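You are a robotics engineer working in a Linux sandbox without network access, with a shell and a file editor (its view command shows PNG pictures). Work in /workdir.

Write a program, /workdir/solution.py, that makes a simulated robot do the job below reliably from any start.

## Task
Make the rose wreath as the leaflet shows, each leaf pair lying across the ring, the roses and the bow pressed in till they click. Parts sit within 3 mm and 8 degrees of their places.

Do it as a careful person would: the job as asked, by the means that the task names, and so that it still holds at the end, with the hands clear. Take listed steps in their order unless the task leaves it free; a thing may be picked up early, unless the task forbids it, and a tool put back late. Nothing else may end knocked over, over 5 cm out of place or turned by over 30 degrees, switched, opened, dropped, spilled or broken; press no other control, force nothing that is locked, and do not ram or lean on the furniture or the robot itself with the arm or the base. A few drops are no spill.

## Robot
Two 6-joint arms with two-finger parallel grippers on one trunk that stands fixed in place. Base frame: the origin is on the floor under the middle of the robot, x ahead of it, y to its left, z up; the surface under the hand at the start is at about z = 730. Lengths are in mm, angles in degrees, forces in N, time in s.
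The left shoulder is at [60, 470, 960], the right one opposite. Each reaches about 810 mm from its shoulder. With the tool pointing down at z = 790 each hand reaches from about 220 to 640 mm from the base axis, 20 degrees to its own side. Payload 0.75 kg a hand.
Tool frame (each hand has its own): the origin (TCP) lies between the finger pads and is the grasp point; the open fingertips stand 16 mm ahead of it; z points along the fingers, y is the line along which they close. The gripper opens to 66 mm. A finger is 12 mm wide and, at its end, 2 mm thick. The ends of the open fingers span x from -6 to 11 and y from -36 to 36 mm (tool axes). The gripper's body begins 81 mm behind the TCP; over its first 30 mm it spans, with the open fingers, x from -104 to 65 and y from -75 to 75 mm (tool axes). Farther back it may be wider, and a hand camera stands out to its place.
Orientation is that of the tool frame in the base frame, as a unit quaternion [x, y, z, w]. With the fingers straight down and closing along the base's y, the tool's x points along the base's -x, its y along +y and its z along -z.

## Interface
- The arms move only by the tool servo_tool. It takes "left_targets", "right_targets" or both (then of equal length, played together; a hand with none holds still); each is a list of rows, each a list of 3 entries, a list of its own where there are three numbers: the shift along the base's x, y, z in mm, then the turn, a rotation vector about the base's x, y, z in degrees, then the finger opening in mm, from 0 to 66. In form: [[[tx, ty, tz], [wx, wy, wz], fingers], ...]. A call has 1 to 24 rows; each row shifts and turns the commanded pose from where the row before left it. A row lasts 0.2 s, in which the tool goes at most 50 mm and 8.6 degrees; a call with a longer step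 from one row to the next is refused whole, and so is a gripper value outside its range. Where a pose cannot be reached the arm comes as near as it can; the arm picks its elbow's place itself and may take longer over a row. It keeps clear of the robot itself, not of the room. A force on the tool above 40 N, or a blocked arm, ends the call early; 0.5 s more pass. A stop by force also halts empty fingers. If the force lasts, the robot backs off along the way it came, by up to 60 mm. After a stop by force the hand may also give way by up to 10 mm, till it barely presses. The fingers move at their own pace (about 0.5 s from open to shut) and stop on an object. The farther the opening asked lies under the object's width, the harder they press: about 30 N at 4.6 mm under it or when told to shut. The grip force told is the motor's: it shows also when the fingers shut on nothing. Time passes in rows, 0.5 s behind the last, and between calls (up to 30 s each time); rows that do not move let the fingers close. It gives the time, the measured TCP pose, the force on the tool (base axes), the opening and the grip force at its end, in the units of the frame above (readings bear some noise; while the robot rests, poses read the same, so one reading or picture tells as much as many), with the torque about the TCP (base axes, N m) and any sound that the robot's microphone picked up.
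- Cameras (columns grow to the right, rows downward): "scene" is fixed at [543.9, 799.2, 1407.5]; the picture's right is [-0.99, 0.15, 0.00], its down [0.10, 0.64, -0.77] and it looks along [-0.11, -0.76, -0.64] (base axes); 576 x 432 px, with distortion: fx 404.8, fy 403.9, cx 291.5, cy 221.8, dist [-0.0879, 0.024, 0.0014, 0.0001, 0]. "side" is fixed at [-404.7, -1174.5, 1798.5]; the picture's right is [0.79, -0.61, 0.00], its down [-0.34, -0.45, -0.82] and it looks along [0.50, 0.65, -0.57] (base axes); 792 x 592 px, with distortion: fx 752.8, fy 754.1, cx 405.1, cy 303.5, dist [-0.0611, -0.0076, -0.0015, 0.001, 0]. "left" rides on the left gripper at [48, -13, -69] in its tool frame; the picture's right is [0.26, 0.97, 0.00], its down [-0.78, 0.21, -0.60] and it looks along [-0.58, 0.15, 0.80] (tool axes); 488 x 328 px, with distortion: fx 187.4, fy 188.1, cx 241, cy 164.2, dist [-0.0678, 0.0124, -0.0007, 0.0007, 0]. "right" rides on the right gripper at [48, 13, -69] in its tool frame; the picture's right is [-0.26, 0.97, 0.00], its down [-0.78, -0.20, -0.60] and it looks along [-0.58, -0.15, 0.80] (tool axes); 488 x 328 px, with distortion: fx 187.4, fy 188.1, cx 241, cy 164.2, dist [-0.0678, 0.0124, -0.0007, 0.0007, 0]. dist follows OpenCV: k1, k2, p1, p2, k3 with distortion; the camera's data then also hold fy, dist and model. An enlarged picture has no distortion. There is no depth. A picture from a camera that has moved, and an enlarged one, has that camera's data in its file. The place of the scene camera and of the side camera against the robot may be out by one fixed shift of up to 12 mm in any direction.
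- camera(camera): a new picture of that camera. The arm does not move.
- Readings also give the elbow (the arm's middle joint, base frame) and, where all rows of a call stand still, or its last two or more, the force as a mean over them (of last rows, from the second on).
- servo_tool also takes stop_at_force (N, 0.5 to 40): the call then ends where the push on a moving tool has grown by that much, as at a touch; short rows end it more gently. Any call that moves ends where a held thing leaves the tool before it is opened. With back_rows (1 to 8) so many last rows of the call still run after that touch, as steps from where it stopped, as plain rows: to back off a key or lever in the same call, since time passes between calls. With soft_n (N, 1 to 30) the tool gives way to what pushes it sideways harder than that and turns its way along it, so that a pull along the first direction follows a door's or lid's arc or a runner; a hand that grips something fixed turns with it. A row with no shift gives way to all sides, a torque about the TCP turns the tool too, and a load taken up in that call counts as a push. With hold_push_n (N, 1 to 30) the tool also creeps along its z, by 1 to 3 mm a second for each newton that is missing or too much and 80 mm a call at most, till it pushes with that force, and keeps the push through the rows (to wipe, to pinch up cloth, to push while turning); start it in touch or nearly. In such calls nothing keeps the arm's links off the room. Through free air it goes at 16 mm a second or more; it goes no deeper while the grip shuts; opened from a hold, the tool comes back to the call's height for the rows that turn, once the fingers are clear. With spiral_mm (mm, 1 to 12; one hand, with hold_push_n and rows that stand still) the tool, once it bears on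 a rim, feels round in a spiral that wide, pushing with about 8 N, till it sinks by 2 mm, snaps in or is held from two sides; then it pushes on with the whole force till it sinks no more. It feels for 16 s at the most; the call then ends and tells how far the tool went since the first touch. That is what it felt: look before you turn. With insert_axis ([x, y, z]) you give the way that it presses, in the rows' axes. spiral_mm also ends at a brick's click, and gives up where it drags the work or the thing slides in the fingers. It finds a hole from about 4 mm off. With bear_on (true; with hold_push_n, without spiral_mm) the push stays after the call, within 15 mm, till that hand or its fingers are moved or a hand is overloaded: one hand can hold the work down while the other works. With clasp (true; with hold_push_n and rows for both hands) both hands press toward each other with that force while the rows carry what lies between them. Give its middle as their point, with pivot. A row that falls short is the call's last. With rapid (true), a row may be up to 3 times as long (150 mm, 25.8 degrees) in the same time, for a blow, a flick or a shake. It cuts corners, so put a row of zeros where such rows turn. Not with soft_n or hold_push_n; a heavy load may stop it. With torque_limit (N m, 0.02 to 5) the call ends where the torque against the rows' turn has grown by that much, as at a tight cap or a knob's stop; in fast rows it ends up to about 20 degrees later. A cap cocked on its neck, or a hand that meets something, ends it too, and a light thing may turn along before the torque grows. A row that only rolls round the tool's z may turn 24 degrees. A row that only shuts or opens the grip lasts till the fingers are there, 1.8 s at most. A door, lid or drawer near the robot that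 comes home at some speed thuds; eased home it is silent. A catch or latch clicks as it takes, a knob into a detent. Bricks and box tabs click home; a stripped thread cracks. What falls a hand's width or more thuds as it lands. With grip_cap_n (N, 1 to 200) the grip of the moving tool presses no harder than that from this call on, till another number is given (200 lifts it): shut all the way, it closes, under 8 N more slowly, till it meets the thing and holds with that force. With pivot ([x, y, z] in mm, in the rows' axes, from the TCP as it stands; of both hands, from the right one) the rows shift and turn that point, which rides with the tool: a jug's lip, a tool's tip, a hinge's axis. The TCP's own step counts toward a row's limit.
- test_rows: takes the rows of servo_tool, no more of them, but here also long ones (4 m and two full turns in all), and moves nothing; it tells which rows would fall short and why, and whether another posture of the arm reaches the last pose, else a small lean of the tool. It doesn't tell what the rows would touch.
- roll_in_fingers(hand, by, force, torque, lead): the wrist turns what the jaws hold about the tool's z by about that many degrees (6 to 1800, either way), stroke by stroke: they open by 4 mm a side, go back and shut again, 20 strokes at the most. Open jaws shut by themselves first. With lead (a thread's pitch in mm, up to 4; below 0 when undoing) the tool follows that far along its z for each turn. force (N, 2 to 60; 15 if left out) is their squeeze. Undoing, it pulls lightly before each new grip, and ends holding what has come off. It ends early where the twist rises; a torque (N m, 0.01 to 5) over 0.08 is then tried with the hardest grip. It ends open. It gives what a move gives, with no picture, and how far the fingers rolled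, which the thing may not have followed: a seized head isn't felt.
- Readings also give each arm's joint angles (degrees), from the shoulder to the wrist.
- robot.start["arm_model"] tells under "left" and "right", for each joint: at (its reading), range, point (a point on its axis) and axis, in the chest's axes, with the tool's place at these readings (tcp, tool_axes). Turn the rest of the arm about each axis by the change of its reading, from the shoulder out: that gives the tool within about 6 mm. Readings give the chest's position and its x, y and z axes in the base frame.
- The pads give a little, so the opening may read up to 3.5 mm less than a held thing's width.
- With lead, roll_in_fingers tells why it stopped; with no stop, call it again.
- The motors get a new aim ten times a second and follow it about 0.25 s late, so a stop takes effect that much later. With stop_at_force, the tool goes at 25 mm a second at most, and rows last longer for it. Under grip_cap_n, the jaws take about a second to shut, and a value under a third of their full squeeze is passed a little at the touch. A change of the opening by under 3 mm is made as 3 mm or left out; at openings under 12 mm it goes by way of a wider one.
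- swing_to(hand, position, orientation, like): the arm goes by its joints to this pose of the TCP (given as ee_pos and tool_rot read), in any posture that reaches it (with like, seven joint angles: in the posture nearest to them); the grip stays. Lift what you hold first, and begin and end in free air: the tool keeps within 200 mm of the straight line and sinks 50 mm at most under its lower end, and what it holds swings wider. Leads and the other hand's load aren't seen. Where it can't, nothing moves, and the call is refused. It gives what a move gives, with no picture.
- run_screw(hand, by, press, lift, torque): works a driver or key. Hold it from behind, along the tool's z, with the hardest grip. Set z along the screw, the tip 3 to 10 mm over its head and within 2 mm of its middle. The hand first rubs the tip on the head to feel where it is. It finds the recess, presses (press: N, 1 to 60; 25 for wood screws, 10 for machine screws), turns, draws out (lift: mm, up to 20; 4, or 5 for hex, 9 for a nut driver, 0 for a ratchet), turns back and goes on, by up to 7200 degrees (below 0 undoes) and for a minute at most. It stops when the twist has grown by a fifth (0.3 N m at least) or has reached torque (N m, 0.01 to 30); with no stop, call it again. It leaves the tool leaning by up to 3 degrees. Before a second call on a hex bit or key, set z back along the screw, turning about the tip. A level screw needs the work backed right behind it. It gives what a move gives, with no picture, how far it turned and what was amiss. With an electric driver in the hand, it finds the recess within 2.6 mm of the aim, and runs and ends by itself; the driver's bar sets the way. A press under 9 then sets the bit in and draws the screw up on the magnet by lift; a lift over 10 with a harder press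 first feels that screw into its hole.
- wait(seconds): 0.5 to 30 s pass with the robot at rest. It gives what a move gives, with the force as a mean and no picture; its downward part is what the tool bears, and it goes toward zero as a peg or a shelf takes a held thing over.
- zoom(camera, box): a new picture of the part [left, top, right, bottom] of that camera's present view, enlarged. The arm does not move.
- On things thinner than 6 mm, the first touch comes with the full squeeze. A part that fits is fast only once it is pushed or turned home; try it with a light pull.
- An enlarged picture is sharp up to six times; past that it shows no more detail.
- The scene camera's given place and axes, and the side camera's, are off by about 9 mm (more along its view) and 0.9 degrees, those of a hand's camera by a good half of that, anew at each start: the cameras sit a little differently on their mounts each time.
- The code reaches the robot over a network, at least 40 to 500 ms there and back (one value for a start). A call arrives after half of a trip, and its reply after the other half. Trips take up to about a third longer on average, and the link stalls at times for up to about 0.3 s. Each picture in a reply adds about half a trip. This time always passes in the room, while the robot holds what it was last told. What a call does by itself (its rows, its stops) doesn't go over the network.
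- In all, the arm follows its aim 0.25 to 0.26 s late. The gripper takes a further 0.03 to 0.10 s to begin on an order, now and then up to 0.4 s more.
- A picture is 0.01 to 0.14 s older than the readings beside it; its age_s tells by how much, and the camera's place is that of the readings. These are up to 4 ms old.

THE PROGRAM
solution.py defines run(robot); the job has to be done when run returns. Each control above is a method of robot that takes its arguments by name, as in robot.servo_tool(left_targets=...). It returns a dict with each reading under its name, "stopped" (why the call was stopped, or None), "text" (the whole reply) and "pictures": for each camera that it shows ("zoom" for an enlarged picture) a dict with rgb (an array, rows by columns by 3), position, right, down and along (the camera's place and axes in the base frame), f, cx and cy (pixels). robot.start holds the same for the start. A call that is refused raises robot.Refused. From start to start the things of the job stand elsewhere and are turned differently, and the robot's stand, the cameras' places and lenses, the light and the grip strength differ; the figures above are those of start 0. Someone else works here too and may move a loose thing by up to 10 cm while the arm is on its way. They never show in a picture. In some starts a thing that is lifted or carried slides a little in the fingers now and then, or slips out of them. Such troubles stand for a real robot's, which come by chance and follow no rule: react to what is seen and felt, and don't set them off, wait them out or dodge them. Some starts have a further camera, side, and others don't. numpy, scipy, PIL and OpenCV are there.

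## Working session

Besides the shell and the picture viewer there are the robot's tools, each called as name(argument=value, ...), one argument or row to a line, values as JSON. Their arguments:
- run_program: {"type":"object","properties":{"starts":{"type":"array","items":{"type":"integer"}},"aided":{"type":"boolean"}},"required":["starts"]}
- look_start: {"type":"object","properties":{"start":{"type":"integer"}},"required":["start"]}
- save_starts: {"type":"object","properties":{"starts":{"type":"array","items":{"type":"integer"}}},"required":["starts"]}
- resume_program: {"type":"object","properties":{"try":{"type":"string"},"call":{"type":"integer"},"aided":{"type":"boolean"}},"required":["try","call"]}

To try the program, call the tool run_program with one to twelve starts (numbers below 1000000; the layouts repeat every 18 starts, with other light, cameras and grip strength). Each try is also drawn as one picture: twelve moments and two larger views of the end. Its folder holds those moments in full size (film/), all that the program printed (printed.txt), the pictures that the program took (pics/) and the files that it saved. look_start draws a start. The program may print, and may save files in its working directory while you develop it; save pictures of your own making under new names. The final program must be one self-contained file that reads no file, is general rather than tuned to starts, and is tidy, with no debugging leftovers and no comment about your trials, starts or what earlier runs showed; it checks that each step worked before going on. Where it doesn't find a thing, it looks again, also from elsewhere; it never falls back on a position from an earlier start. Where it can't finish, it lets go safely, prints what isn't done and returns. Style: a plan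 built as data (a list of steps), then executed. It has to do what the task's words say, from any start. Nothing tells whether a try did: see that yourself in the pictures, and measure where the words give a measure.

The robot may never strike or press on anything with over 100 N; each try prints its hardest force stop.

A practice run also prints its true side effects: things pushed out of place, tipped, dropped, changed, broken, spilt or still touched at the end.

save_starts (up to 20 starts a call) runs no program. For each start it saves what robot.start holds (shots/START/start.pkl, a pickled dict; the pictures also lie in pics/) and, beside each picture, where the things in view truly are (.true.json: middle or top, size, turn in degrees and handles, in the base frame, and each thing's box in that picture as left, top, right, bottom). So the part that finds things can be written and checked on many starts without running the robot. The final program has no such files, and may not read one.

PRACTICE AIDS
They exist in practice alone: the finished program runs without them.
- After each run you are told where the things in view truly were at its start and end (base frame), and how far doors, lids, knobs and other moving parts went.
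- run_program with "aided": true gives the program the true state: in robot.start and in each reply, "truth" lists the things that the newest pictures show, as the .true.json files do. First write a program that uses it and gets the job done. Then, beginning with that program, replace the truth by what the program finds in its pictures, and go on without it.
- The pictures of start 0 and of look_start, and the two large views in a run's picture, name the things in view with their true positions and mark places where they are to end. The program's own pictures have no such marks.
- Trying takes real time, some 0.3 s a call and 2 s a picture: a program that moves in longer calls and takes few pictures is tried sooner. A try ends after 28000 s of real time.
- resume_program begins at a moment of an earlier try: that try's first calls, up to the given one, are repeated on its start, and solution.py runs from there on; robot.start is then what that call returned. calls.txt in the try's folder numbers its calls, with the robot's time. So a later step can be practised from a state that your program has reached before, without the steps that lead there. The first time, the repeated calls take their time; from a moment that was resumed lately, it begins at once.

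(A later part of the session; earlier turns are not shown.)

```bash
cd /workdir; ls; cat b.sh; wc -l src/*.py dev/*.py; cat src/10_geometry.py src/15_kit.py
```

```text
__pycache__
b.sh
dev
pics
runs
shots
solution.py
src
start0
summ.py
tmp
#!/bin/bash
cd /workdir; cat src/*.py "$@" > solution.py; python3 -m py_compile solution.py
   108 src/10_geometry.py
    37 src/15_kit.py
   111 src/20_silhouette.py
   143 src/25_parts.py
   285 src/30_arm.py
   119 src/40_ring.py
    85 src/45_bench.py
    84 src/50_setup.py
   162 src/60_finding.py
   285 src/70_planning.py
   192 src/80_handling.py
   381 src/90_job.py
    45 dev/calfit.py
    51 dev/fingerfit.py
    13 dev/kin.py
    39 dev/leaffit.py
    30 dev/lib.py
    12 dev/mc.py
    17 dev/mc2.py
    17 dev/mont.py
    17 dev/pecks.py
    20 dev/pecks2.py
     6 dev/quiet.py
    64 dev/ringfit.py
    63 dev/shapefit.py
    78 dev/sil.py
    52 dev/spy.py
    22 dev/stiff.py
    18 dev/t.py
    16 dev/torture.py
    69 dev/trace.py
    11 dev/turns.py
    15 dev/x1.py
    36 dev/x10.py
    10 dev/x11.py
    25 dev/x2.py
    29 dev/x3.py
    23 dev/x4.py
    11 dev/x5.py
    17 dev/x6.py
    21 dev/x7.py
    34 dev/x8.py
    40 dev/x9.py
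    34 dev/xbase.py
    34 dev/xid.py
   108 dev/xlib.py
    22 dev/xmove.py
  3111 total
from collections import Counter
from dataclasses import dataclass
from functools import lru_cache

import cv2
import numpy as np
from scipy.interpolate import CubicSpline
from scipy.optimize import least_squares
from scipy.spatial import cKDTree
from scipy.spatial.transform import Rotation


# ---------------------------------------------------------------- geometry

UP = np.array([0.0, 0.0, 1.0])
POINTING_DOWN = np.diag([-1.0, 1.0, -1.0])


def turn(vector):
    """Rotation matrix of a rotation vector in degrees."""
    return Rotation.from_rotvec(vector, degrees=True).as_matrix()


def turn_of(matrix):
    return Rotation.from_matrix(matrix).as_rotvec(degrees=True)


def about_z(degrees):
    c, s = np.cos(np.radians(degrees)), np.sin(np.radians(degrees))
    return np.array([[c, -s, 0], [s, c, 0], [0, 0, 1]])


def about_y(degrees):
    c, s = np.cos(np.radians(degrees)), np.sin(np.radians(degrees))
    return np.array([[c, 0, s], [0, 1, 0], [-s, 0, c]])


def wrap(degrees, period=360):
    return (degrees + period / 2) % period - period / 2


def heading(vector):
    return np.degrees(np.arctan2(vector[1], vector[0]))


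def angle_between(a, b):
    return np.degrees(np.arctan2(np.linalg.norm(np.cross(a, b)), np.dot(a, b)))


def circle(count, start=0.0):
    angles = np.radians(start + np.arange(count) * 360 / count)
    return np.c_[np.cos(angles), np.sin(angles), np.zeros(count)]


def grid(*ticks):
    """All points with these coordinates, as a list."""
    return np.stack(np.meshgrid(*ticks, indexing="ij"), -1).reshape(-1, len(ticks)).astype(float)


def nearest_point(origins, rays):
    """The point that lies nearest to all the rays."""
    across = [np.eye(3) - np.outer(ray, ray) / (ray @ ray) for ray in rays]
    return np.linalg.lstsq(np.vstack(across), np.concatenate([a @ o for a, o in zip(across, origins)]), rcond=None)[0]


def tool_axes(azimuth, tilt):
    """Tool pointing down, its camera looking along the azimuth, leaning that way by tilt."""
    return about_z(azimuth) @ about_y(-tilt) @ POINTING_DOWN


class Pose:
    """A rigid placement: position p and rotation matrix R."""

    def __init__(self, p=(0, 0, 0), R=np.eye(3)):
        self.p, self.R = np.array(p, float), np.array(R, float)

    def __matmul__(self, other):
        return Pose(self.p + self.R @ other.p, self.R @ other.R)

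    def inverse(self):
        return Pose(-self.R.T @ self.p, self.R.T)

    def place(self, points):
        return np.asarray(points) @ self.R.T + self.p

    def local(self, points):
        return (np.asarray(points) - self.p) @ self.R

    def shifted(self, shift):
        return Pose(self.p + shift, self.R)

    def nudged(self, step, pivot=(0, 0, 0)):
        """Shifted by step[:3] and turned by step[3:] about a point of its own."""
        R = turn(step[3:6]) @ self.R
        return Pose(self.p + step[:3] + (self.R - R) @ pivot, R)

    def backed(self, distance):
        return self.shifted(-distance * self.axis)

    @property
    def axis(self):
        return self.R[:, 2]

    @property
    def tilt(self):
        return angle_between(self.axis, UP)


# ---------------------------------------------------------------- the kit

FINGER, KNUCKLE, BLADE, BUD, PINK, RED, GOLD, STEM, FOAM, BRASS = range(1, 11)
TABLE_TOP, BOARD_TOP, RING_TOP = 730.0, 736.0, 752.0
HOLE_COUNT, HOLE_CIRCLE, RING_RADII, EYELET_RADIUS = 14, 100.0, (82.0, 118.0), 6.3
BOARD_COLOUR = np.array([1.0, 1.0, 1.14])


def ramp(value, low, high):
    return np.clip((value - low) / (high - low), 0, 1)


def colour_score(rgb, label):
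    """How much each white-balanced pixel looks like the material, from 0 to 1."""
    r, g, b = np.moveaxis(rgb, -1, 0)
    total = r + g + b + 12
    redness, yellowness = (r - g) / total, (g - b) / total
    greenness = yellowness - redness
    if label == FINGER:
        return -1.2 * np.log(total)
    if label == FOAM:
        return ramp(greenness, 0.03, 0.15)
    if label == BRASS:
        return ramp(redness, -0.06, 0.08)
    if label == RED:
        return ramp(redness, 0.17, 0.42) * ramp(yellowness, 0.12, 0.05)
    if label == PINK:
        return ramp(redness, 0.02, 0.08) * ramp(yellowness, 0.03, -0.02) * ramp(redness, 0.42, 0.32)
    if label == GOLD:
        return ramp(yellowness - 0.35 * redness, 0.11, 0.19) * ramp(redness, -0.03, 0.01)
    if label == BLADE:
        return ramp(greenness, 0.24, 0.4) * ramp(redness, -0.06, -0.12)
    if label == STEM:
        return ramp(greenness, 0.05, 0.2) * ramp(total, 330, 220)
    return ramp(greenness, 0.05, 0.12) * ramp(redness, -0.15, -0.08) * ramp(redness, 0.04, 0.01) * ramp(total, 130, 330)
```

```bash
cd /workdir; cat src/20_silhouette.py src/25_parts.py
```

```text
# ---------------------------------------------------------------- silhouette fitting

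class Mesh:
    """Quads made from patches (grid of points, closed round, label)."""

    def __init__(self, *patches):
        vertices, faces, labels, count = [], [], [], 0
        for points, closed, label in patches:
            rows, columns = points.shape[:2]
            i, j = np.mgrid[:rows - 1, :columns if closed else columns - 1]
            k = (j + 1) % columns
            quads = np.stack([i * columns + j, i * columns + k, (i + 1) * columns + k, (i + 1) * columns + j], -1)
            vertices.append(points.reshape(-1, 3))
            faces.append(quads.reshape(-1, 4) + count)
            labels.append(np.full(i.size, label))
            count += rows * columns
        self.vertices, self.faces, self.labels = map(np.concatenate, (vertices, faces, labels))
        u, v = grid(*[np.linspace(0, 1, 4)] * 2).T
        blend = np.c_[(1 - u) * (1 - v), u * (1 - v), u * v, (1 - u) * v]
        self.surface = (blend @ self.vertices[self.faces]).reshape(-1, 3)


def draw(view, points, faces):
    """For each pixel the number (from 1) of the nearest face, and each face's depth."""
    corners = np.clip(np.round(view.pixels(points) * 16), -1e6, 1e6).astype(np.int32)[faces]
    depths = points[faces, 2]
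    depth, ahead = depths.mean(1), depths.min(1) > 3
    numbers = np.zeros(view.rgb.shape[:2], np.uint16)
    for i in np.argsort(-depth):
        if ahead[i]:
            cv2.fillConvexPoly(numbers, corners[i], int(i) + 1, 8, 4)
    return numbers, depth


def outline(view, points, mesh, labels):
    """Per label: pixels on the mesh's visible outline, their outward normals and their faces."""
    numbers, depth = draw(view, points, mesh.faces)
    label_at, depth = np.r_[0, mesh.labels][numbers], np.r_[np.inf, depth]
    height, width = numbers.shape
    for label in labels:
        curves, _ = cv2.findContours((label_at == label).astype(np.uint8), cv2.RETR_LIST, cv2.CHAIN_APPROX_NONE)
        curves = [curve[:, 0] for curve in curves if len(curve) > 12]
        if not curves:
            continue
        at = np.concatenate([c[::3] for c in curves])
        smooth = np.concatenate([(c + np.roll(c, 1, 0) + np.roll(c, -1, 0))[::3] / 3 for c in curves])
        tangent = np.concatenate([(np.roll(c, -3, 0) - np.roll(c, 3, 0))[::3] for c in curves])
        length = np.linalg.norm(tangent, axis=1)
        keep = (length > 3.5) & (at.min(1) > 3) & (at[:, 0] < width - 4) & (at[:, 1] < height - 4)
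        at, smooth = at[keep], smooth[keep]
        normal = tangent[keep, ::-1] * [-1, 1] / length[keep, None]
        inside, outside = tuple(at.T[::-1]), tuple(np.round(at + 2.5 * normal).astype(int).T[::-1])
        keep = (depth[numbers[outside]] > depth[numbers[inside]] - 1) & (label_at[outside] != label)
        if label != FINGER:
            keep &= ~view.hidden[inside]
        if keep.any():
            yield label, smooth[keep], normal[keep], numbers[inside][keep].astype(int) - 1


def find_edges(view, label, at, normal, reach):
    """How far along each normal the material ends, and how clearly."""
    steps = np.arange(-reach - 5, reach + 6, dtype=np.float32)
    line = (at[:, None] + steps[None, :, None] * normal[:, None]).astype(np.float32)

    def drops(image, kernel):
        profile = cv2.remap(image, line, None, cv2.INTER_LINEAR, borderMode=cv2.BORDER_REPLICATE)
        return np.lib.stride_tricks.sliding_window_view(profile, 7, axis=1) @ kernel

    drop = drops(view.score(label), np.array([2, 3, 4, 0, -4, -3, -2]) / 9)
    change = np.linalg.norm(drops(view.balanced, np.array([0, 1, 2, 0, -2, -1, 0]) / 3), axis=-1)
    steps, rows = steps[3:-3], np.arange(len(at))
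    rough = np.argmax(drop * np.exp(-0.5 * (steps / reach) ** 2), 1)
    best = np.clip(np.argmax(change * np.exp(-0.5 * ((steps - steps[rough, None]) / 2) ** 2), 1), 1, len(steps) - 2)
    before, peak, after = change[rows, best - 1], change[rows, best], change[rows, best + 1]
    fine = np.clip((before - after) / 2 / np.minimum(before - 2 * peak + after, -1e-6), -1, 1)
    return steps[best] + fine, drop[rows, rough]


def fit_outline(views, mesh, labels, place, spread, reaches):
    """Finds the parameters x for which place(x, view), the mesh in camera axes, lies on the pictures' edges.

    spread is how far from zero each may be expected. Gives x and the share of the outline found.
    """
    spread = np.asarray(spread, float)
    x = np.zeros(len(spread))
    for reach in reaches:
        slopes, gaps, weights = [], [], []
        for view in views:
            points = place(x, view)
            motion = np.stack([place(x + step, view) - points for step in 0.01 * np.eye(len(x))], -1) / 0.01
            for label, at, normal, face in outline(view, points, mesh, labels):
                gap, drop = find_edges(view, label, at, normal, reach)
                corners = mesh.faces[face]
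                sideways = np.c_[normal, -(normal * (at - view.centre)).sum(1) / view.f]
                sideways *= view.f / points[corners, 2].mean(1)[:, None]
                slopes.append(np.einsum("ni,nik->nk", sideways, motion[corners].mean(1)))
                gaps.append(gap)
                weights.append(np.clip(drop / 0.2 - 1, 0, 1))
        if not slopes:
            return x, 0.0
        slope, gap, weight = map(np.concatenate, (slopes, gaps, weights))
        step, scale = np.zeros(len(x)), max(reach / 4, 1.0)
        for slack in (2, 2, 1, 1, 1, 1):
            trust = weight / (1 + ((gap - slope @ step) / (scale * slack)) ** 2) / (4 * scale ** 2)
            stiffness = slope.T @ (slope * trust[:, None]) + np.diag(spread ** -2)
            step = np.linalg.solve(stiffness, slope.T @ (trust * gap) - x / spread ** 2)
        x += step
    found = weight / (1 + ((gap - slope @ step) / 2) ** 4)
    return x, float(found.sum() / (len(found) + 10))


# ---------------------------------------------------------------- the parts' shapes
# A part's origin is the tip of its stem, z runs up the stem, x along the blades or the bow's loops.

def lathe(profile, label, count=20):
    profile = np.array(profile, float)
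    return circle(count) * profile[:, 0, None, None] + profile[:, 1, None, None] * UP, True, label


def stem_patch():
    return lathe([(0, 0), (1.45, 0), (2.9, 2), (2.9, 5), (2.9, 8), (2.9, 11), (2.9, 13.3)], STEM, 12)


def leaf_mesh():
    t = np.linspace(0, 1, 15)
    half_width = CubicSpline(np.array([0, 1, 2, 4, 6, 8, 10, 12]) / 12, [4, 7.4, 9.6, 11.45, 10.9, 8.6, 4.95, 0])(t)
    y = half_width[:, None] * [-1, -0.5, 0, 0.5, 1, 1, 0.5, 0, -0.5, -1]
    z = CubicSpline([0, 0.5, 1], [15.4, 19.75, 20.6])(t)[:, None] + 0.01 * y * y + 0.08 * np.abs(y) - np.repeat([0, 0.85], 5)
    blade = np.stack([4 + 36 * t[:, None] + 0 * y, y, z], -1)
    bud = [(2.9, 13.2), (6.5, 13.2), (6.5, 16), (6.55, 19), (6.55, 22), (6.55, 25), (6.55, 27), (6.05, 29), (5.3, 30.9),
           (3, 32.8), (0, 33)]
    return Mesh(stem_patch(), lathe(bud, BUD), (blade, True, BLADE), (blade * [-1, -1, 1], True, BLADE))


def rose_mesh(label):
    def whorl(radius, height, notch, dip, foot, bulge, phase):
        off_middle = (wrap(np.arange(40) * 9.0, 72) / 36) ** 2
        t = np.linspace(0, 1, 5)[:, None] ** 0.7
        r = foot + (radius - notch * off_middle - foot) * (t + bulge * t * (1 - t))
        z = 17.6 + (height - dip * off_middle - 17.6) * t
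        return circle(40, phase) * r[..., None] + z[..., None] * UP, True, label

    return Mesh(stem_patch(), lathe([(2.9, 13), (6, 13), (9.5, 13), (11.1, 17.6)], STEM),
                lathe([(0, 17.7), (6, 17.7), (13, 17.6)], label),
                whorl(22.7, 30.2, 2.4, 3.05, 13.05, 0.11, 0), whorl(18.8, 34.5, 1.25, 2.65, 9.05, 0.36, 33),
                lathe([(16, 35), (12, 37), (8.3, 38.9), (4, 38.9), (0, 38.9)], label))


def bow_mesh():
    square = circle(24) / ((np.abs(circle(24)) ** 8).sum(1) ** 0.125)[:, None]
    knot = np.array([square * [6.9 - inset, 8.7 - inset * (1.26 if inset > 3 else 1), 0] + z * UP for z, inset in (
        (13.6, 4), (13.6, 1.5), (14.05, 0.45), (15.1, 0), (19, 0), (24, 0), (29, 0), (33.4, 0), (34.45, 0.45),
        (34.9, 1.5), (34.9, 4), (34.9, 6.9))])
    t, across = np.linspace(0, np.pi, 23)[:, None], np.linspace(-1, 1, 5)
    out = np.abs(np.sin(t))
    loop = np.stack([4 + 28.4 * out + 0 * across, across * (4.35 + 9.65 * out),
                     29.6 + 8.05 * np.cos(t) * (0.26 + out ** 1.27) + 0 * across], -1)
    t = np.linspace(0, 1, 10)[:, None] * [0.97, 0.93, 0.88, 0.98, 1.1]
    tail = np.stack([across * (3.5 + 2.85 * t), -37 * t, 25.6 - 8.2 * t + t * (1 - t)], -1) @ about_z(25.2).T + [1.9, -6, 0]
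    return Mesh(stem_patch(), (knot, True, GOLD), *[(patch * [side, 1, 1], False, GOLD) for patch in (loop, tail) for side in (1, -1)])


RING_MESH = Mesh(lathe([(79, -16), (79, 2), (121, 2), (121, -16)], FOAM, 48))
SETTING_PITCHES = (-35, -29, -22, -14, -6, 2, 10, 17, 24, 30, 35, 40, 44, 48)
TURNING_PITCHES = (-150, -135, -120, -105, -90, -70, -50, 55, 70, 90, 105, 120, 135, 150, 180)


@dataclass(eq=False)
class Pinch:
    """A way to hold a part between the fingertips."""

    width: float        # across the gripped faces
    opening: float      # of the fingers on their way in
    least: float        # opening under which they have lost the part
    force: float
    narrowest: float = 0.0  # opening down to which they must stay clear of blades, loops and tails
    heights: tuple = ()     # up the stem, the best first
    spins: range = ()       # turns of the hand round the stem at which the grip is firm
    pitches: tuple = SETTING_PITCHES + TURNING_PITCHES
    rolls: tuple = (0,)     # sideways leans of the hand that the closing fingers put right
    cost: float = 0.0


@dataclass(eq=False)
class Kind:
    """A kind of part: its shape and colours, how it may lie, and how it is held and set."""

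    name: str
    mesh: Mesh
    colours: tuple
    symmetry: int       # degrees round the stem after which it looks the same
    middle: np.ndarray
    rests: tuple        # tilt and heading of "up" in the part's frame, for each way it can lie
    stops: tuple        # the rests in which it may be put down on the way, each with its cost
    pinches: tuple
    room: float         # that it needs round it when it is put down
    handles: tuple      # points at which it may be snatched out of a tight place
    turns: tuple        # of its x from the ring's radius, at which it is to sit
    clicks: bool

    @property
    def crown(self):
        """The middle of its top."""
        points = self.mesh.vertices
        return points[np.hypot(points[:, 0], points[:, 1]) < 4, 2].max() * UP

    def toppling_cost(self, up):
        """How unlikely it is to fall right way up from the attitude in which up, in its own frame, is this."""
        if self.symmetry < 360:
            return np.interp(angle_between(up, UP), (60, 85, 100, 180), (0, 2, 9, 10))
        return np.interp(angle_between(up, leaning(*self.stops[0][:2])[2]), (25, 55, 75, 180), (0, 2, 7, 10))


def rose_kind(name, label):
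    return Kind(name, rose_mesh(label), (label,), 72, 28 * UP,
                rests=((0, 0), (55, 0), (55, 36), (115, 0), (166, 0)), stops=((55, 0, 0), (55, 36, 0), (0, 0, 5)),
                pinches=(Pinch(44, 62, 22, 10, 50, (27,), range(0, 360, 36)),), room=52, handles=((0, 0, 26),),
                turns=tuple(range(0, 360, 8)), clicks=True)


BY_THE_STEM = Pinch(5.8, 20, 1.5, 22, 3, (6, 5, 4), range(0, 360, 30),
                    pitches=(-150, -135, -120, -90, 90, 120, 135, 150, 180), rolls=(0, -15, 15), cost=2)
LEAF = Kind("leaf pair", leaf_mesh(), (BLADE, BUD), 180, 21 * UP,
            rests=((0, 0), (47, 90), (65, 90), (95, 90), (123, 90), (160, 0)), stops=((0, 0, 0), (65, 90, 1)),
            pinches=(Pinch(13, 29, 3.2, 22, 7, (24.5, 25.5, 26.5, 27.5, 28.5, 29.5), range(0, 360, 15)), BY_THE_STEM),
            room=54, handles=((0, 0, 24), (20, 0, 19.5), (-20, 0, 19.5)), turns=(0, 180), clicks=False)
PINK_ROSE, RED_ROSE = rose_kind("pink rose", PINK), rose_kind("red rose", RED)
BOW = Kind("bow", bow_mesh(), (GOLD,), 360, 27 * UP,
           rests=((0, 0), (23, 90), (41, -7), (41, -173), (67, -90), (180, 0)), stops=((23, 90, 0), (0, 0, 1.5)),
           pinches=(Pinch(17.4, 36, 4.4, 22, 22, (31, 32, 33, 34, 16), range(0, 360, 180), rolls=(0, -10, 10, -20, 20)),
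                    BY_THE_STEM),
           room=62, handles=((0, 0, 27), (22, 0, 29.6), (-22, 0, 29.6)), turns=(90,), clicks=True)
KINDS, ROSES = (LEAF, PINK_ROSE, RED_ROSE, BOW), (PINK_ROSE, RED_ROSE)


def leaning(tilt, bearing):
    """The rotation of a part that rests so."""
    return turn(np.cross(circle(1, bearing)[0], UP) * tilt)


def refine_pose(kind, pose, views, shift, swing, spin, reaches=(24, 16, 10, 6, 4, 3)):
    """Fits a part's pose to pictures. shift (mm), swing and spin (degrees) tell how far off the guess may be.

    Gives the pose and the share of the outline found.
    """
    def moved(x):
        return pose.nudged(np.r_[x[:3], pose.R @ x[3:]], kind.middle)

    def place(x, view):
        return view.camera.local(moved(x).place(kind.mesh.vertices))

    spread = np.r_[np.broadcast_to(shift, 3), swing, swing, spin]
    x, found = fit_outline(views, kind.mesh, kind.colours + (STEM,), place, spread, reaches)
    return moved(x), found
```

```bash
cd /workdir; cat src/30_arm.py src/40_ring.py
```

```text
# ---------------------------------------------------------------- the arms and their cameras

UPPER_ARM, FOREARM, HAND = 305.94, 300.0, 199.8
JOINT_RANGE = np.array([[-150, 150], [-60, 79], [14, 150], [-165, 165], [6, 121], [-168, 168]])
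JOINT_PLAY, PLAY_BY_REACH = np.array([0.55, 0.45, 0.7, 0.2, 0.15, 0.45]), np.array([0, 0.002, 0, 0, 0, 0])
JOINT_SLACK = np.array([0.05, 0.07, 0.12, 0.1, 0.1, 0.3])
JOINT_SCATTER = np.array([0.05, 0.08, 0.2, 0.08, 0.2, 0.1])
JOINT_STIFFNESS = np.array([0.75, 4.6, 3.9, 0.3, 0.65, 0.18])  # N m for each degree
MOUNTS = {"left": Pose([47.8, -12.7, -69.3], turn([-31.13, -24.0, 72.39])),
          "right": Pose([47.8, 12.7, -69.3], turn([-25.68, -33.37, 100.79]))}
PICTURE = (488, 328)
WIDE_OPEN, TRAVEL_HEIGHT = 66.0, 845.0
# Along a finger: z, then the section's extent in x and its extent outward from the gap.
FINGER_SECTIONS = np.array([[16, -2.4, 7.3, 0, 1.8], [-19, -15.7, 14, 3.7, 17.7], [-25, -18, 16, 4.3, 20],
                            [-32, -20.6, 26, 5, 22], [-38, -23, 30, 5.7, 23], [-58, -26, 27, 6.5, 23]])


class Setback(Exception):
    """A move or a check did not work out; the step may be tried afresh."""


class Link:
    """The robot's controls, with a count of the clicks that its microphone has picked up."""

    def __init__(self, robot):
        self.robot, self.start, self.clicks = robot, robot.start, 0

    def call(self, control, **arguments):
        reply = getattr(self.robot, control)(**arguments)
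        self.clicks += any(line.startswith("heard") and "snap" in line for line in reply["text"].splitlines())
        return reply


def finger_section(z):
    return [np.interp(-z, -FINGER_SECTIONS[:, 0], FINGER_SECTIONS[:, i]) for i in range(1, 5)]


def finger_mesh(opening):
    patches = []
    for side in (1, -1):
        for heights, label in ((np.linspace(16, -19, 12), FINGER), (np.linspace(-19, -58, 10), KNUCKLE)):
            x0, x1, inner, outer = finger_section(heights)
            patch = np.stack([np.c_[x, side * (opening / 2 + y), heights]
                             for x, y in ((x0, inner), (x1, inner), (x1, outer), (x0, outer))], 1)
            patches.append((np.concatenate([np.tile(patch[0].mean(0), (1, 4, 1)), patch]), True, label))
    return Mesh(*patches)


class View:
    """An undistorted picture of a hand camera, with the joint readings at which it was taken."""

    def __init__(self, arm, picture):
        self.arm, self.joints, self.opening = arm, arm.joints, arm.opening
        self.rgb, self.f, self.centre = picture["rgb"], picture["f"], np.array([picture["cx"], picture["cy"]])
        self.scores, self.finger_mask = {}, None
        self.camera = arm.pose(self.joints) @ arm.mount

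    def pixels(self, points):
        return points[..., :2] / np.maximum(points[..., 2:], 1) * self.f + self.centre

    def project(self, world):
        return self.pixels(self.camera.local(world))

    def rays(self, pixels):
        flat = (np.asarray(pixels, float) - self.centre) / self.f
        return np.concatenate([flat, np.ones(flat.shape[:-1] + (1,))], -1) @ self.camera.R.T

    def on_level(self, pixels, z):
        rays = self.rays(pixels)
        return self.camera.p + rays * (z - self.camera.p[2]) / np.minimum(rays[..., 2:], -1e-3)

    def finger_pixels(self, tool, opening):
        fingers = finger_mesh(opening)
        numbers, _ = draw(self, self.camera.local(tool.place(fingers.vertices)), fingers.faces)
        return cv2.dilate((numbers > 0).astype(np.uint8), np.ones((9, 9))) > 0

    @property
    def hidden(self):
        if self.finger_mask is None:
            self.finger_mask = self.finger_pixels(self.camera @ self.arm.mount.inverse(), self.opening)
        return self.finger_mask

    def hide_fingers(self, tool, opening):
        """Leaves out what the other hand's fingers cover."""
        self.finger_mask = self.hidden | self.finger_pixels(tool, opening)

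    @property
    def balanced(self):
        """The picture white-balanced; a channel that is clipped is not dimmed."""
        if "rgb" not in self.scores:
            smooth = cv2.GaussianBlur(self.rgb.astype(np.float32), (0, 0), 0.8)
            clipped = ramp(smooth, 238, 254)
            self.scores["rgb"] = smooth * np.maximum(self.arm.colour_gain, 1.06 * clipped)
        return self.scores["rgb"]

    def score(self, label):
        if label not in self.scores:
            self.scores[label] = colour_score(self.balanced, label).astype(np.float32)
        return self.scores[label]

    def sample(self, image, world):
        """The image's values at world points (a grid or a list), and whether each is in sight."""
        local = self.camera.local(world)
        at = np.atleast_2d(self.pixels(local)).astype(np.float32)
        at = at[None] if at.ndim == 2 else at
        seen = cv2.remap((~self.hidden).astype(np.uint8), at, None, cv2.INTER_NEAREST).reshape(local.shape[:-1])
        values = cv2.remap(image, at, None, cv2.INTER_LINEAR).reshape(local.shape[:-1] + image.shape[2:])
        return values, (seen > 0) & (local[..., 2] > 10)


class Errors:
    """What is amiss with an arm's readings: joint offsets, the place of its base and that of its tool."""

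    SPREAD = np.array([1.5, 1, 1, 3, 3, 4] + [12, 12, 6, 0.25, 0.25] + [1, 1, 1.5, 0.4, 0.4])

    def __init__(self, shoulder, shares=np.zeros(16)):
        self.shares, values = shares, shares * self.SPREAD
        lean = turn([*values[9:11], 0])
        self.joints = values[:6]
        self.base = Pose(shoulder - lean @ shoulder + values[6:9], lean)
        self.tool = Pose(values[11:14], turn([*values[14:], 0]))


class Arm:
    """One arm: its calibrated kinematics, its moves and its camera.

    Joint values are those of the motors: waist, shoulder, elbow, forearm roll, wrist bend, tool roll.
    Poses are true ones, in the frame in which the ring was found.
    """

    def __init__(self, link, side):
        self.link, self.side = link, side
        self.sign = 1 if side == "left" else -1
        self.shoulder = np.add(link.start["chest position"], link.start["arm_model"][side]["point"][1])
        self.mount, self.colour_gain = MOUNTS[side], np.ones(3, np.float32)
        self.errors = Errors(self.shoulder)
        self.read(link.start)
        self.command, self.grip = self.joints.copy(), WIDE_OPEN
        self.way, self.sag, self.sag_doubt, self.hangs_free = np.zeros(6), np.zeros(6), np.ones(6), False

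    def forward(self, q):
        upper = about_z(q[0]) @ about_y(q[1])
        lower = upper @ about_y(q[2])
        R = lower @ about_z(q[3]) @ about_y(q[4]) @ about_z(q[5])
        return Pose(self.shoulder + UPPER_ARM * upper[:, 2] + FOREARM * lower[:, 2] + HAND * R[:, 2], R)

    def backward(self, pose):
        wrist = pose.p - HAND * pose.axis - self.shoulder
        cosine = (wrist @ wrist - UPPER_ARM ** 2 - FOREARM ** 2) / (2 * UPPER_ARM * FOREARM)
        elbow = np.arccos(np.clip(cosine, -1, 1))
        shoulder = (np.arctan2(np.hypot(*wrist[:2]), wrist[2])
                    - np.arctan2(FOREARM * np.sin(elbow), UPPER_ARM + FOREARM * np.cos(elbow)))
        waist, shoulder, elbow = heading(wrist), np.degrees(shoulder), np.degrees(elbow)
        M = (about_z(waist) @ about_y(shoulder + elbow)).T @ pose.R
        return np.array([waist, shoulder, elbow, heading(M[:2, 2]), np.degrees(np.arccos(np.clip(M[2, 2], -1, 1))),
                         heading([-M[2, 0], M[2, 1]])])

    def pose(self, joints=None, errors=None):
        errors = errors or self.errors
        return errors.base @ self.forward((self.joints if joints is None else joints) + errors.joints) @ errors.tool

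    def solve(self, pose):
        return self.backward(self.errors.base.inverse() @ pose @ self.errors.tool.inverse()) - self.errors.joints

    def margin(self, pose):
        """Degrees that the nearest joint has to spare at this pose; below zero it is out of reach."""
        q = self.solve(pose)
        return min((q - JOINT_RANGE[:, 0]).min(), (JOINT_RANGE[:, 1] - q).min())

    def within_reach(self, pose):
        """The pose, or what the joints' ranges leave of it."""
        return self.pose(np.clip(self.solve(pose), *JOINT_RANGE.T))

    def read(self, reply):
        R = Rotation.from_quat(reply[self.side + "_tool_rot"]).as_matrix()
        self.joints = self.backward(Pose(reply[self.side + "_ee_pos"], R))
        self.opening = reply[self.side + "_grip_width"]
        self.force = np.array(reply[self.side + "_ft_force"])

    def look(self, box=(0, 0) + PICTURE):
        picture = self.link.call("zoom", camera=self.side, box=list(box))["pictures"]["zoom"]
        R = Rotation.from_matrix(np.array([picture[k] for k in ("right", "down", "along")]).T).as_matrix()
        self.joints = self.backward(Pose(picture["position"], R) @ MOUNTS[self.side].inverse())
        return View(self, picture)

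    def look_at(self, point, size):
        """An enlarged picture that spans size mm round the point."""
        local = (self.pose() @ self.mount).local(point)
        f, picture = self.link.start["pictures"][self.side]["f"], np.array(PICTURE)
        depth = max(local[2], 20)
        half = np.clip(size * f / depth * np.linalg.norm(local) / depth, 56, picture[1]) * picture / picture[1] / 2
        middle = np.clip(picture / 2 + local[:2] / depth * f, half, picture - half)
        return self.look([int(round(v)) for v in (*(middle - half), *(middle + half))])

    def viewpoint(self, point, distance, azimuth, tilt, gaze=15):
        """Tool pose from which the camera sees the point ahead of the fingers, gaze degrees off the tool's axis."""
        R = tool_axes(azimuth, tilt)
        sight = np.array([-np.sin(np.radians(gaze)), 0.1 * self.sign, np.cos(np.radians(gaze))])
        return Pose(point - R @ (self.mount.p + distance * sight), R)

    def azimuth(self, point):
        return heading(point - self.shoulder)

    def run_rows(self, rows, **options):
        reply = self.link.call("servo_tool", **{self.side + "_targets": rows}, **options)
        self.read(reply)
        if reply["stopped"]:
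            self.command, self.way, self.hangs_free = self.joints.copy(), np.zeros(6), False
        return reply

    def follow(self, path, **options):
        """Steps the command through a list of joint values. Gives the reason if the robot stopped early."""
        rows, before = [], self.forward(self.command)
        for q in path:
            after = self.forward(q)
            shift, spin = after.p - before.p, turn_of(after.R @ before.R.T)
            count = int(max(np.linalg.norm(shift) / 48, np.linalg.norm(spin) / 8.4)) + 1
            rows += [[list(shift / count), list(spin / count), self.grip]] * count
            before = after
        self.command = np.array(path[-1])
        for first in range(0, len(rows), 24):
            stopped = self.run_rows(rows[first:first + 24], **options)["stopped"]
            if stopped:
                return stopped
        return None

    def lead(self):
        """How far the command has to be ahead of the joints, for their sag and their play."""
        reach = np.linalg.norm((self.forward(self.joints).p - self.shoulder)[:2])
        return self.sag + (JOINT_PLAY + PLAY_BY_REACH * reach) * self.way / 2

    def move(self, pose, pace=40.0, floor=None, touching=False):
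        """Moves by the joints at pace mm a row; with floor, the TCP stays above it. Gives the reason for a stop."""
        if self.margin(pose) < -3:
            return "out of reach"
        if self.hangs_free:
            gain = self.sag_doubt / (self.sag_doubt + JOINT_SCATTER ** 2)
            self.sag = self.sag + gain * (self.command - self.joints - self.lead())
            self.sag_doubt = (1 - gain) * self.sag_doubt
        start, here = self.joints, self.pose()
        change = self.solve(pose) - start
        self.way = np.where(np.abs(change) > JOINT_SLACK, np.sign(change), self.way)
        self.sag_doubt = self.sag_doubt + 0.07 ** 2 + (0.02 * np.abs(change).max()) ** 2
        self.hangs_free = not touching
        length = max(np.linalg.norm(pose.p - here.p), 5.5 * np.linalg.norm(turn_of(pose.R @ here.R.T)),
                     4.5 * np.abs(change).max())
        count = int(length / pace) + 1
        shares = np.r_[np.arange(1, count) / count, 1 - 0.4 / count, 1 - 0.12 / count, 1]
        path = [start + share * change for share in shares]
        if floor is not None:
            for i, q in enumerate(path[:-1]):
                passing = self.pose(q)
                raised = passing.shifted(UP * max(min(floor, here.p[2], pose.p[2]) - passing.p[2], 0))
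                if self.margin(raised) > -8:
                    path[i] = self.solve(raised)
        return self.follow([q + self.lead() for q in path])

    def bear(self, pose, point, force):
        """Pushes with a point of the tool, which is held up at this pose, by setting the soft joints beyond it."""
        q = self.solve(pose)
        levers = np.array([self.pose(q + step).place(point) - self.pose(q).place(point) for step in np.eye(6) / 100])
        goal = q + self.lead() + np.degrees(levers / 10) @ force / JOINT_STIFFNESS
        self.hangs_free = False
        return self.follow([self.command + share * (goal - self.command) for share in (0.25, 0.5, 0.75, 1, 1)])

    def relax(self):
        """Takes the command back to where the arm is, so that it neither pushes nor creeps on."""
        self.way, self.hangs_free = np.zeros(6), False
        self.follow([self.joints + self.sag])

    def travel(self, pose, pace=40.0):
        """Goes to the pose over the top of everything on the table."""
        here = self.pose()
        if here.p[2] < TRAVEL_HEIGHT - 20 and np.linalg.norm((here.p - pose.p)[:2]) > 15:
            self.move(self.within_reach(here.shifted((TRAVEL_HEIGHT - here.p[2]) * UP)), pace=20)
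        over = pose.shifted(max(TRAVEL_HEIGHT - pose.p[2], 0) * UP)
        stopped = self.move(self.within_reach(over) if self.margin(pose) > -3 else over, pace, floor=TRAVEL_HEIGHT)
        if pose.p[2] < TRAVEL_HEIGHT and not stopped:
            stopped = self.move(pose, pace=15)
        if stopped:
            raise Setback(f"the {self.side} arm did not get there: {stopped}")

    def set_grip(self, opening, rows=1, **options):
        self.grip = float(opening)
        self.run_rows([[[0, 0, 0], [0, 0, 0], self.grip]] * rows, **options)
# ---------------------------------------------------------------- the ring as the frame of the job

def level_grid(centre, half, step):
    """World points of a level square round the centre, and their offsets from it."""
    ticks = np.arange(-half, half + step / 2, step)
    offsets = np.stack(np.meshgrid(ticks, ticks, indexing="ij"), -1)
    return centre + np.concatenate([offsets, np.zeros(offsets.shape[:2] + (1,))], -1), offsets


def match_band(view, label, centre, radii, rim, search, step):
    """Where near the centre a level band of this material shows best, and its contrast with the rim round it."""
    half = step * np.ceil((radii[1] + rim) / step)
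    world, offsets = level_grid(centre, half + search, step)
    values, seen = view.sample(view.score(label), world)
    radius = np.linalg.norm(level_grid(centre, half, step)[1], axis=-1)
    band = ramp(radius, radii[0] - step / 2, radii[0] + step / 2) * ramp(radius, radii[1] + step / 2, radii[1] - step / 2)
    around = (1 - band) * (radius < radii[1] + rim) * (radius > (radii[0] - rim if label == FOAM else radii[1] - 1))
    means = []
    for mask in (band.astype(np.float32), around.astype(np.float32)):
        area = cv2.matchTemplate(seen.astype(np.float32), mask, cv2.TM_CCORR)
        least = mask.sum() * (0.35 if label == FOAM else 0.9)
        means.append(np.where(area > least, cv2.matchTemplate(values * seen, mask, cv2.TM_CCORR) / (area + 1e-3), np.nan))
    contrast = np.nan_to_num(means[0] - means[1])
    i, j = np.unravel_index(np.argmax(contrast), contrast.shape)
    if min(i, j) == 0 or max(i, j) == len(contrast) - 1:
        return centre, 0.0
    near = contrast[i - 1:i + 2, j - 1:j + 2]
    fine = [(line[0] - line[2]) / 2 / min(line[0] - 2 * line[1] + line[2], -1e-6) for line in (near[:, 1], near[1])]
    return centre + [*((np.array([i, j]) + fine - (len(contrast) - 1) / 2) * step), 0], float(contrast[i, j])


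def find_eyelet(view, hole, search):
    """The pixel of the brass eyelet near this point, or None."""
    if not view.sample(view.score(BRASS), hole[None])[1][0]:
        return None
    place, contrast = match_band(view, BRASS, hole, (3.8, EYELET_RADIUS), 2.5, search, 0.4)
    (green, seen) = view.sample(view.score(FOAM), place + 9.5 * circle(12))
    return view.project(place) if contrast > 0.35 and seen.any() and green[seen].mean() > 0.6 else None


def balance_colours(view, centre):
    """Sets the camera's white balance from the board inside the ring."""
    colours, seen = view.sample(view.rgb.astype(np.float32), level_grid(centre, 40, 4)[0])
    if seen.sum() > 40:
        gain = BOARD_COLOUR / np.median(colours[seen], axis=0)
        view.arm.colour_gain = (gain / gain[1]).astype(np.float32)
        view.scores.clear()


def loop_heading(views_and_centres):
    """Direction from the ring's middle to its red hanging loop."""
    angles = np.arange(360)
    redness = np.zeros(360)
    for view, centre in views_and_centres:
        points = centre - 6 * UP + np.arange(120, 146, 2.0)[:, None, None] * circle(360)
        values, seen = view.sample(view.score(RED), points)
        redness += np.minimum((values * seen).sum(0), 3)
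    window = np.abs(wrap(angles[:, None] - angles)) <= 8
    best = np.argmax((window @ redness + 2) * (1.5 + np.cos(np.radians(angles))))
    weights = window[best] * (redness + 1e-6)
    return float(wrap(best + weights @ wrap(angles - best) / weights.sum()))


def sight_eyelets(view, holes, search):
    """Pairs of a hole and the pixel where its eyelet shows."""
    found = [(hole, find_eyelet(view, hole, search)) for hole in holes]
    return [(hole, pixel) for hole, pixel in found if pixel is not None]


def register_ring(view, ring):
    """Eyelets in a picture whose camera pose is still rough."""
    centre, contrast = match_band(view, FOAM, ring.p, RING_RADII, 14, 75, 3)
    if contrast < 0.4:
        return []
    holes = ring.place(HOLE_CIRCLE * circle(HOLE_COUNT))
    spins = np.arange(-12.5, 13, 1.0)
    brass = []
    for spin in spins:
        around = centre + HOLE_CIRCLE * circle(HOLE_COUNT, heading(ring.R[:, 0]) + spin)
        values, seen = view.sample(view.score(BRASS), around[:, None] + 4.5 * circle(8))
        brass.append((values * seen).sum())
    around = centre + HOLE_CIRCLE * circle(HOLE_COUNT, heading(ring.R[:, 0]) + spins[np.argmax(brass)])
    found = [(hole, find_eyelet(view, guess, 10)) for hole, guess in zip(holes, around)]
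    return [(hole, pixel) for hole, pixel in found if pixel is not None]


def calibrate_joints(arm, sightings):
    """Fits the arm's errors to (view, eyelets) sightings; gives the median miss in mm."""
    def misses(x):
        parts = []
        for view, eyelets in sightings:
            holes, pixels = map(np.array, zip(*eyelets))
            local = (arm.pose(view.joints, Errors(arm.shoulder, x)) @ arm.mount).local(holes)
            parts.append(((view.pixels(local) - pixels) * local[:, 2:] / view.f).ravel())
        return np.concatenate(parts)

    x = arm.errors.shares
    for scale in (None, 2.0, 0.7):
        weight = 1 / 2 if scale is None else 2 / np.sqrt(1 + (misses(x) / scale) ** 2)
        x = least_squares(lambda y: np.r_[misses(y) * weight, y], x, max_nfev=8).x
    arm.errors = Errors(arm.shoulder, x)
    return float(np.median(np.abs(misses(x))))


def calibrate_mount(arm, views):
    """Fits the camera's place on the gripper to the fingers' outline in pictures of one box with changing backgrounds."""
    view, fingers = views[0], finger_mesh(views[0].opening)
    view.scores = {"rgb": np.max([v.balanced for v in views], axis=0)}
    mount = MOUNTS[arm.side]
    best = (-1, mount)
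    for along in (0, 9, -9):
        start = mount.shifted(along * mount.axis)
        x, found = fit_outline([view], fingers, [FINGER], lambda x, _: start.nudged(x).local(fingers.vertices),
                               [8, 8, 8, 0.4, 0.4, 0.4], (45, 35, 25, 16, 10, 6, 4, 3, 3))
        best = max(best, (found, start.nudged(x)), key=lambda pair: pair[0])
    arm.mount = best[1]
    return best[0]
```

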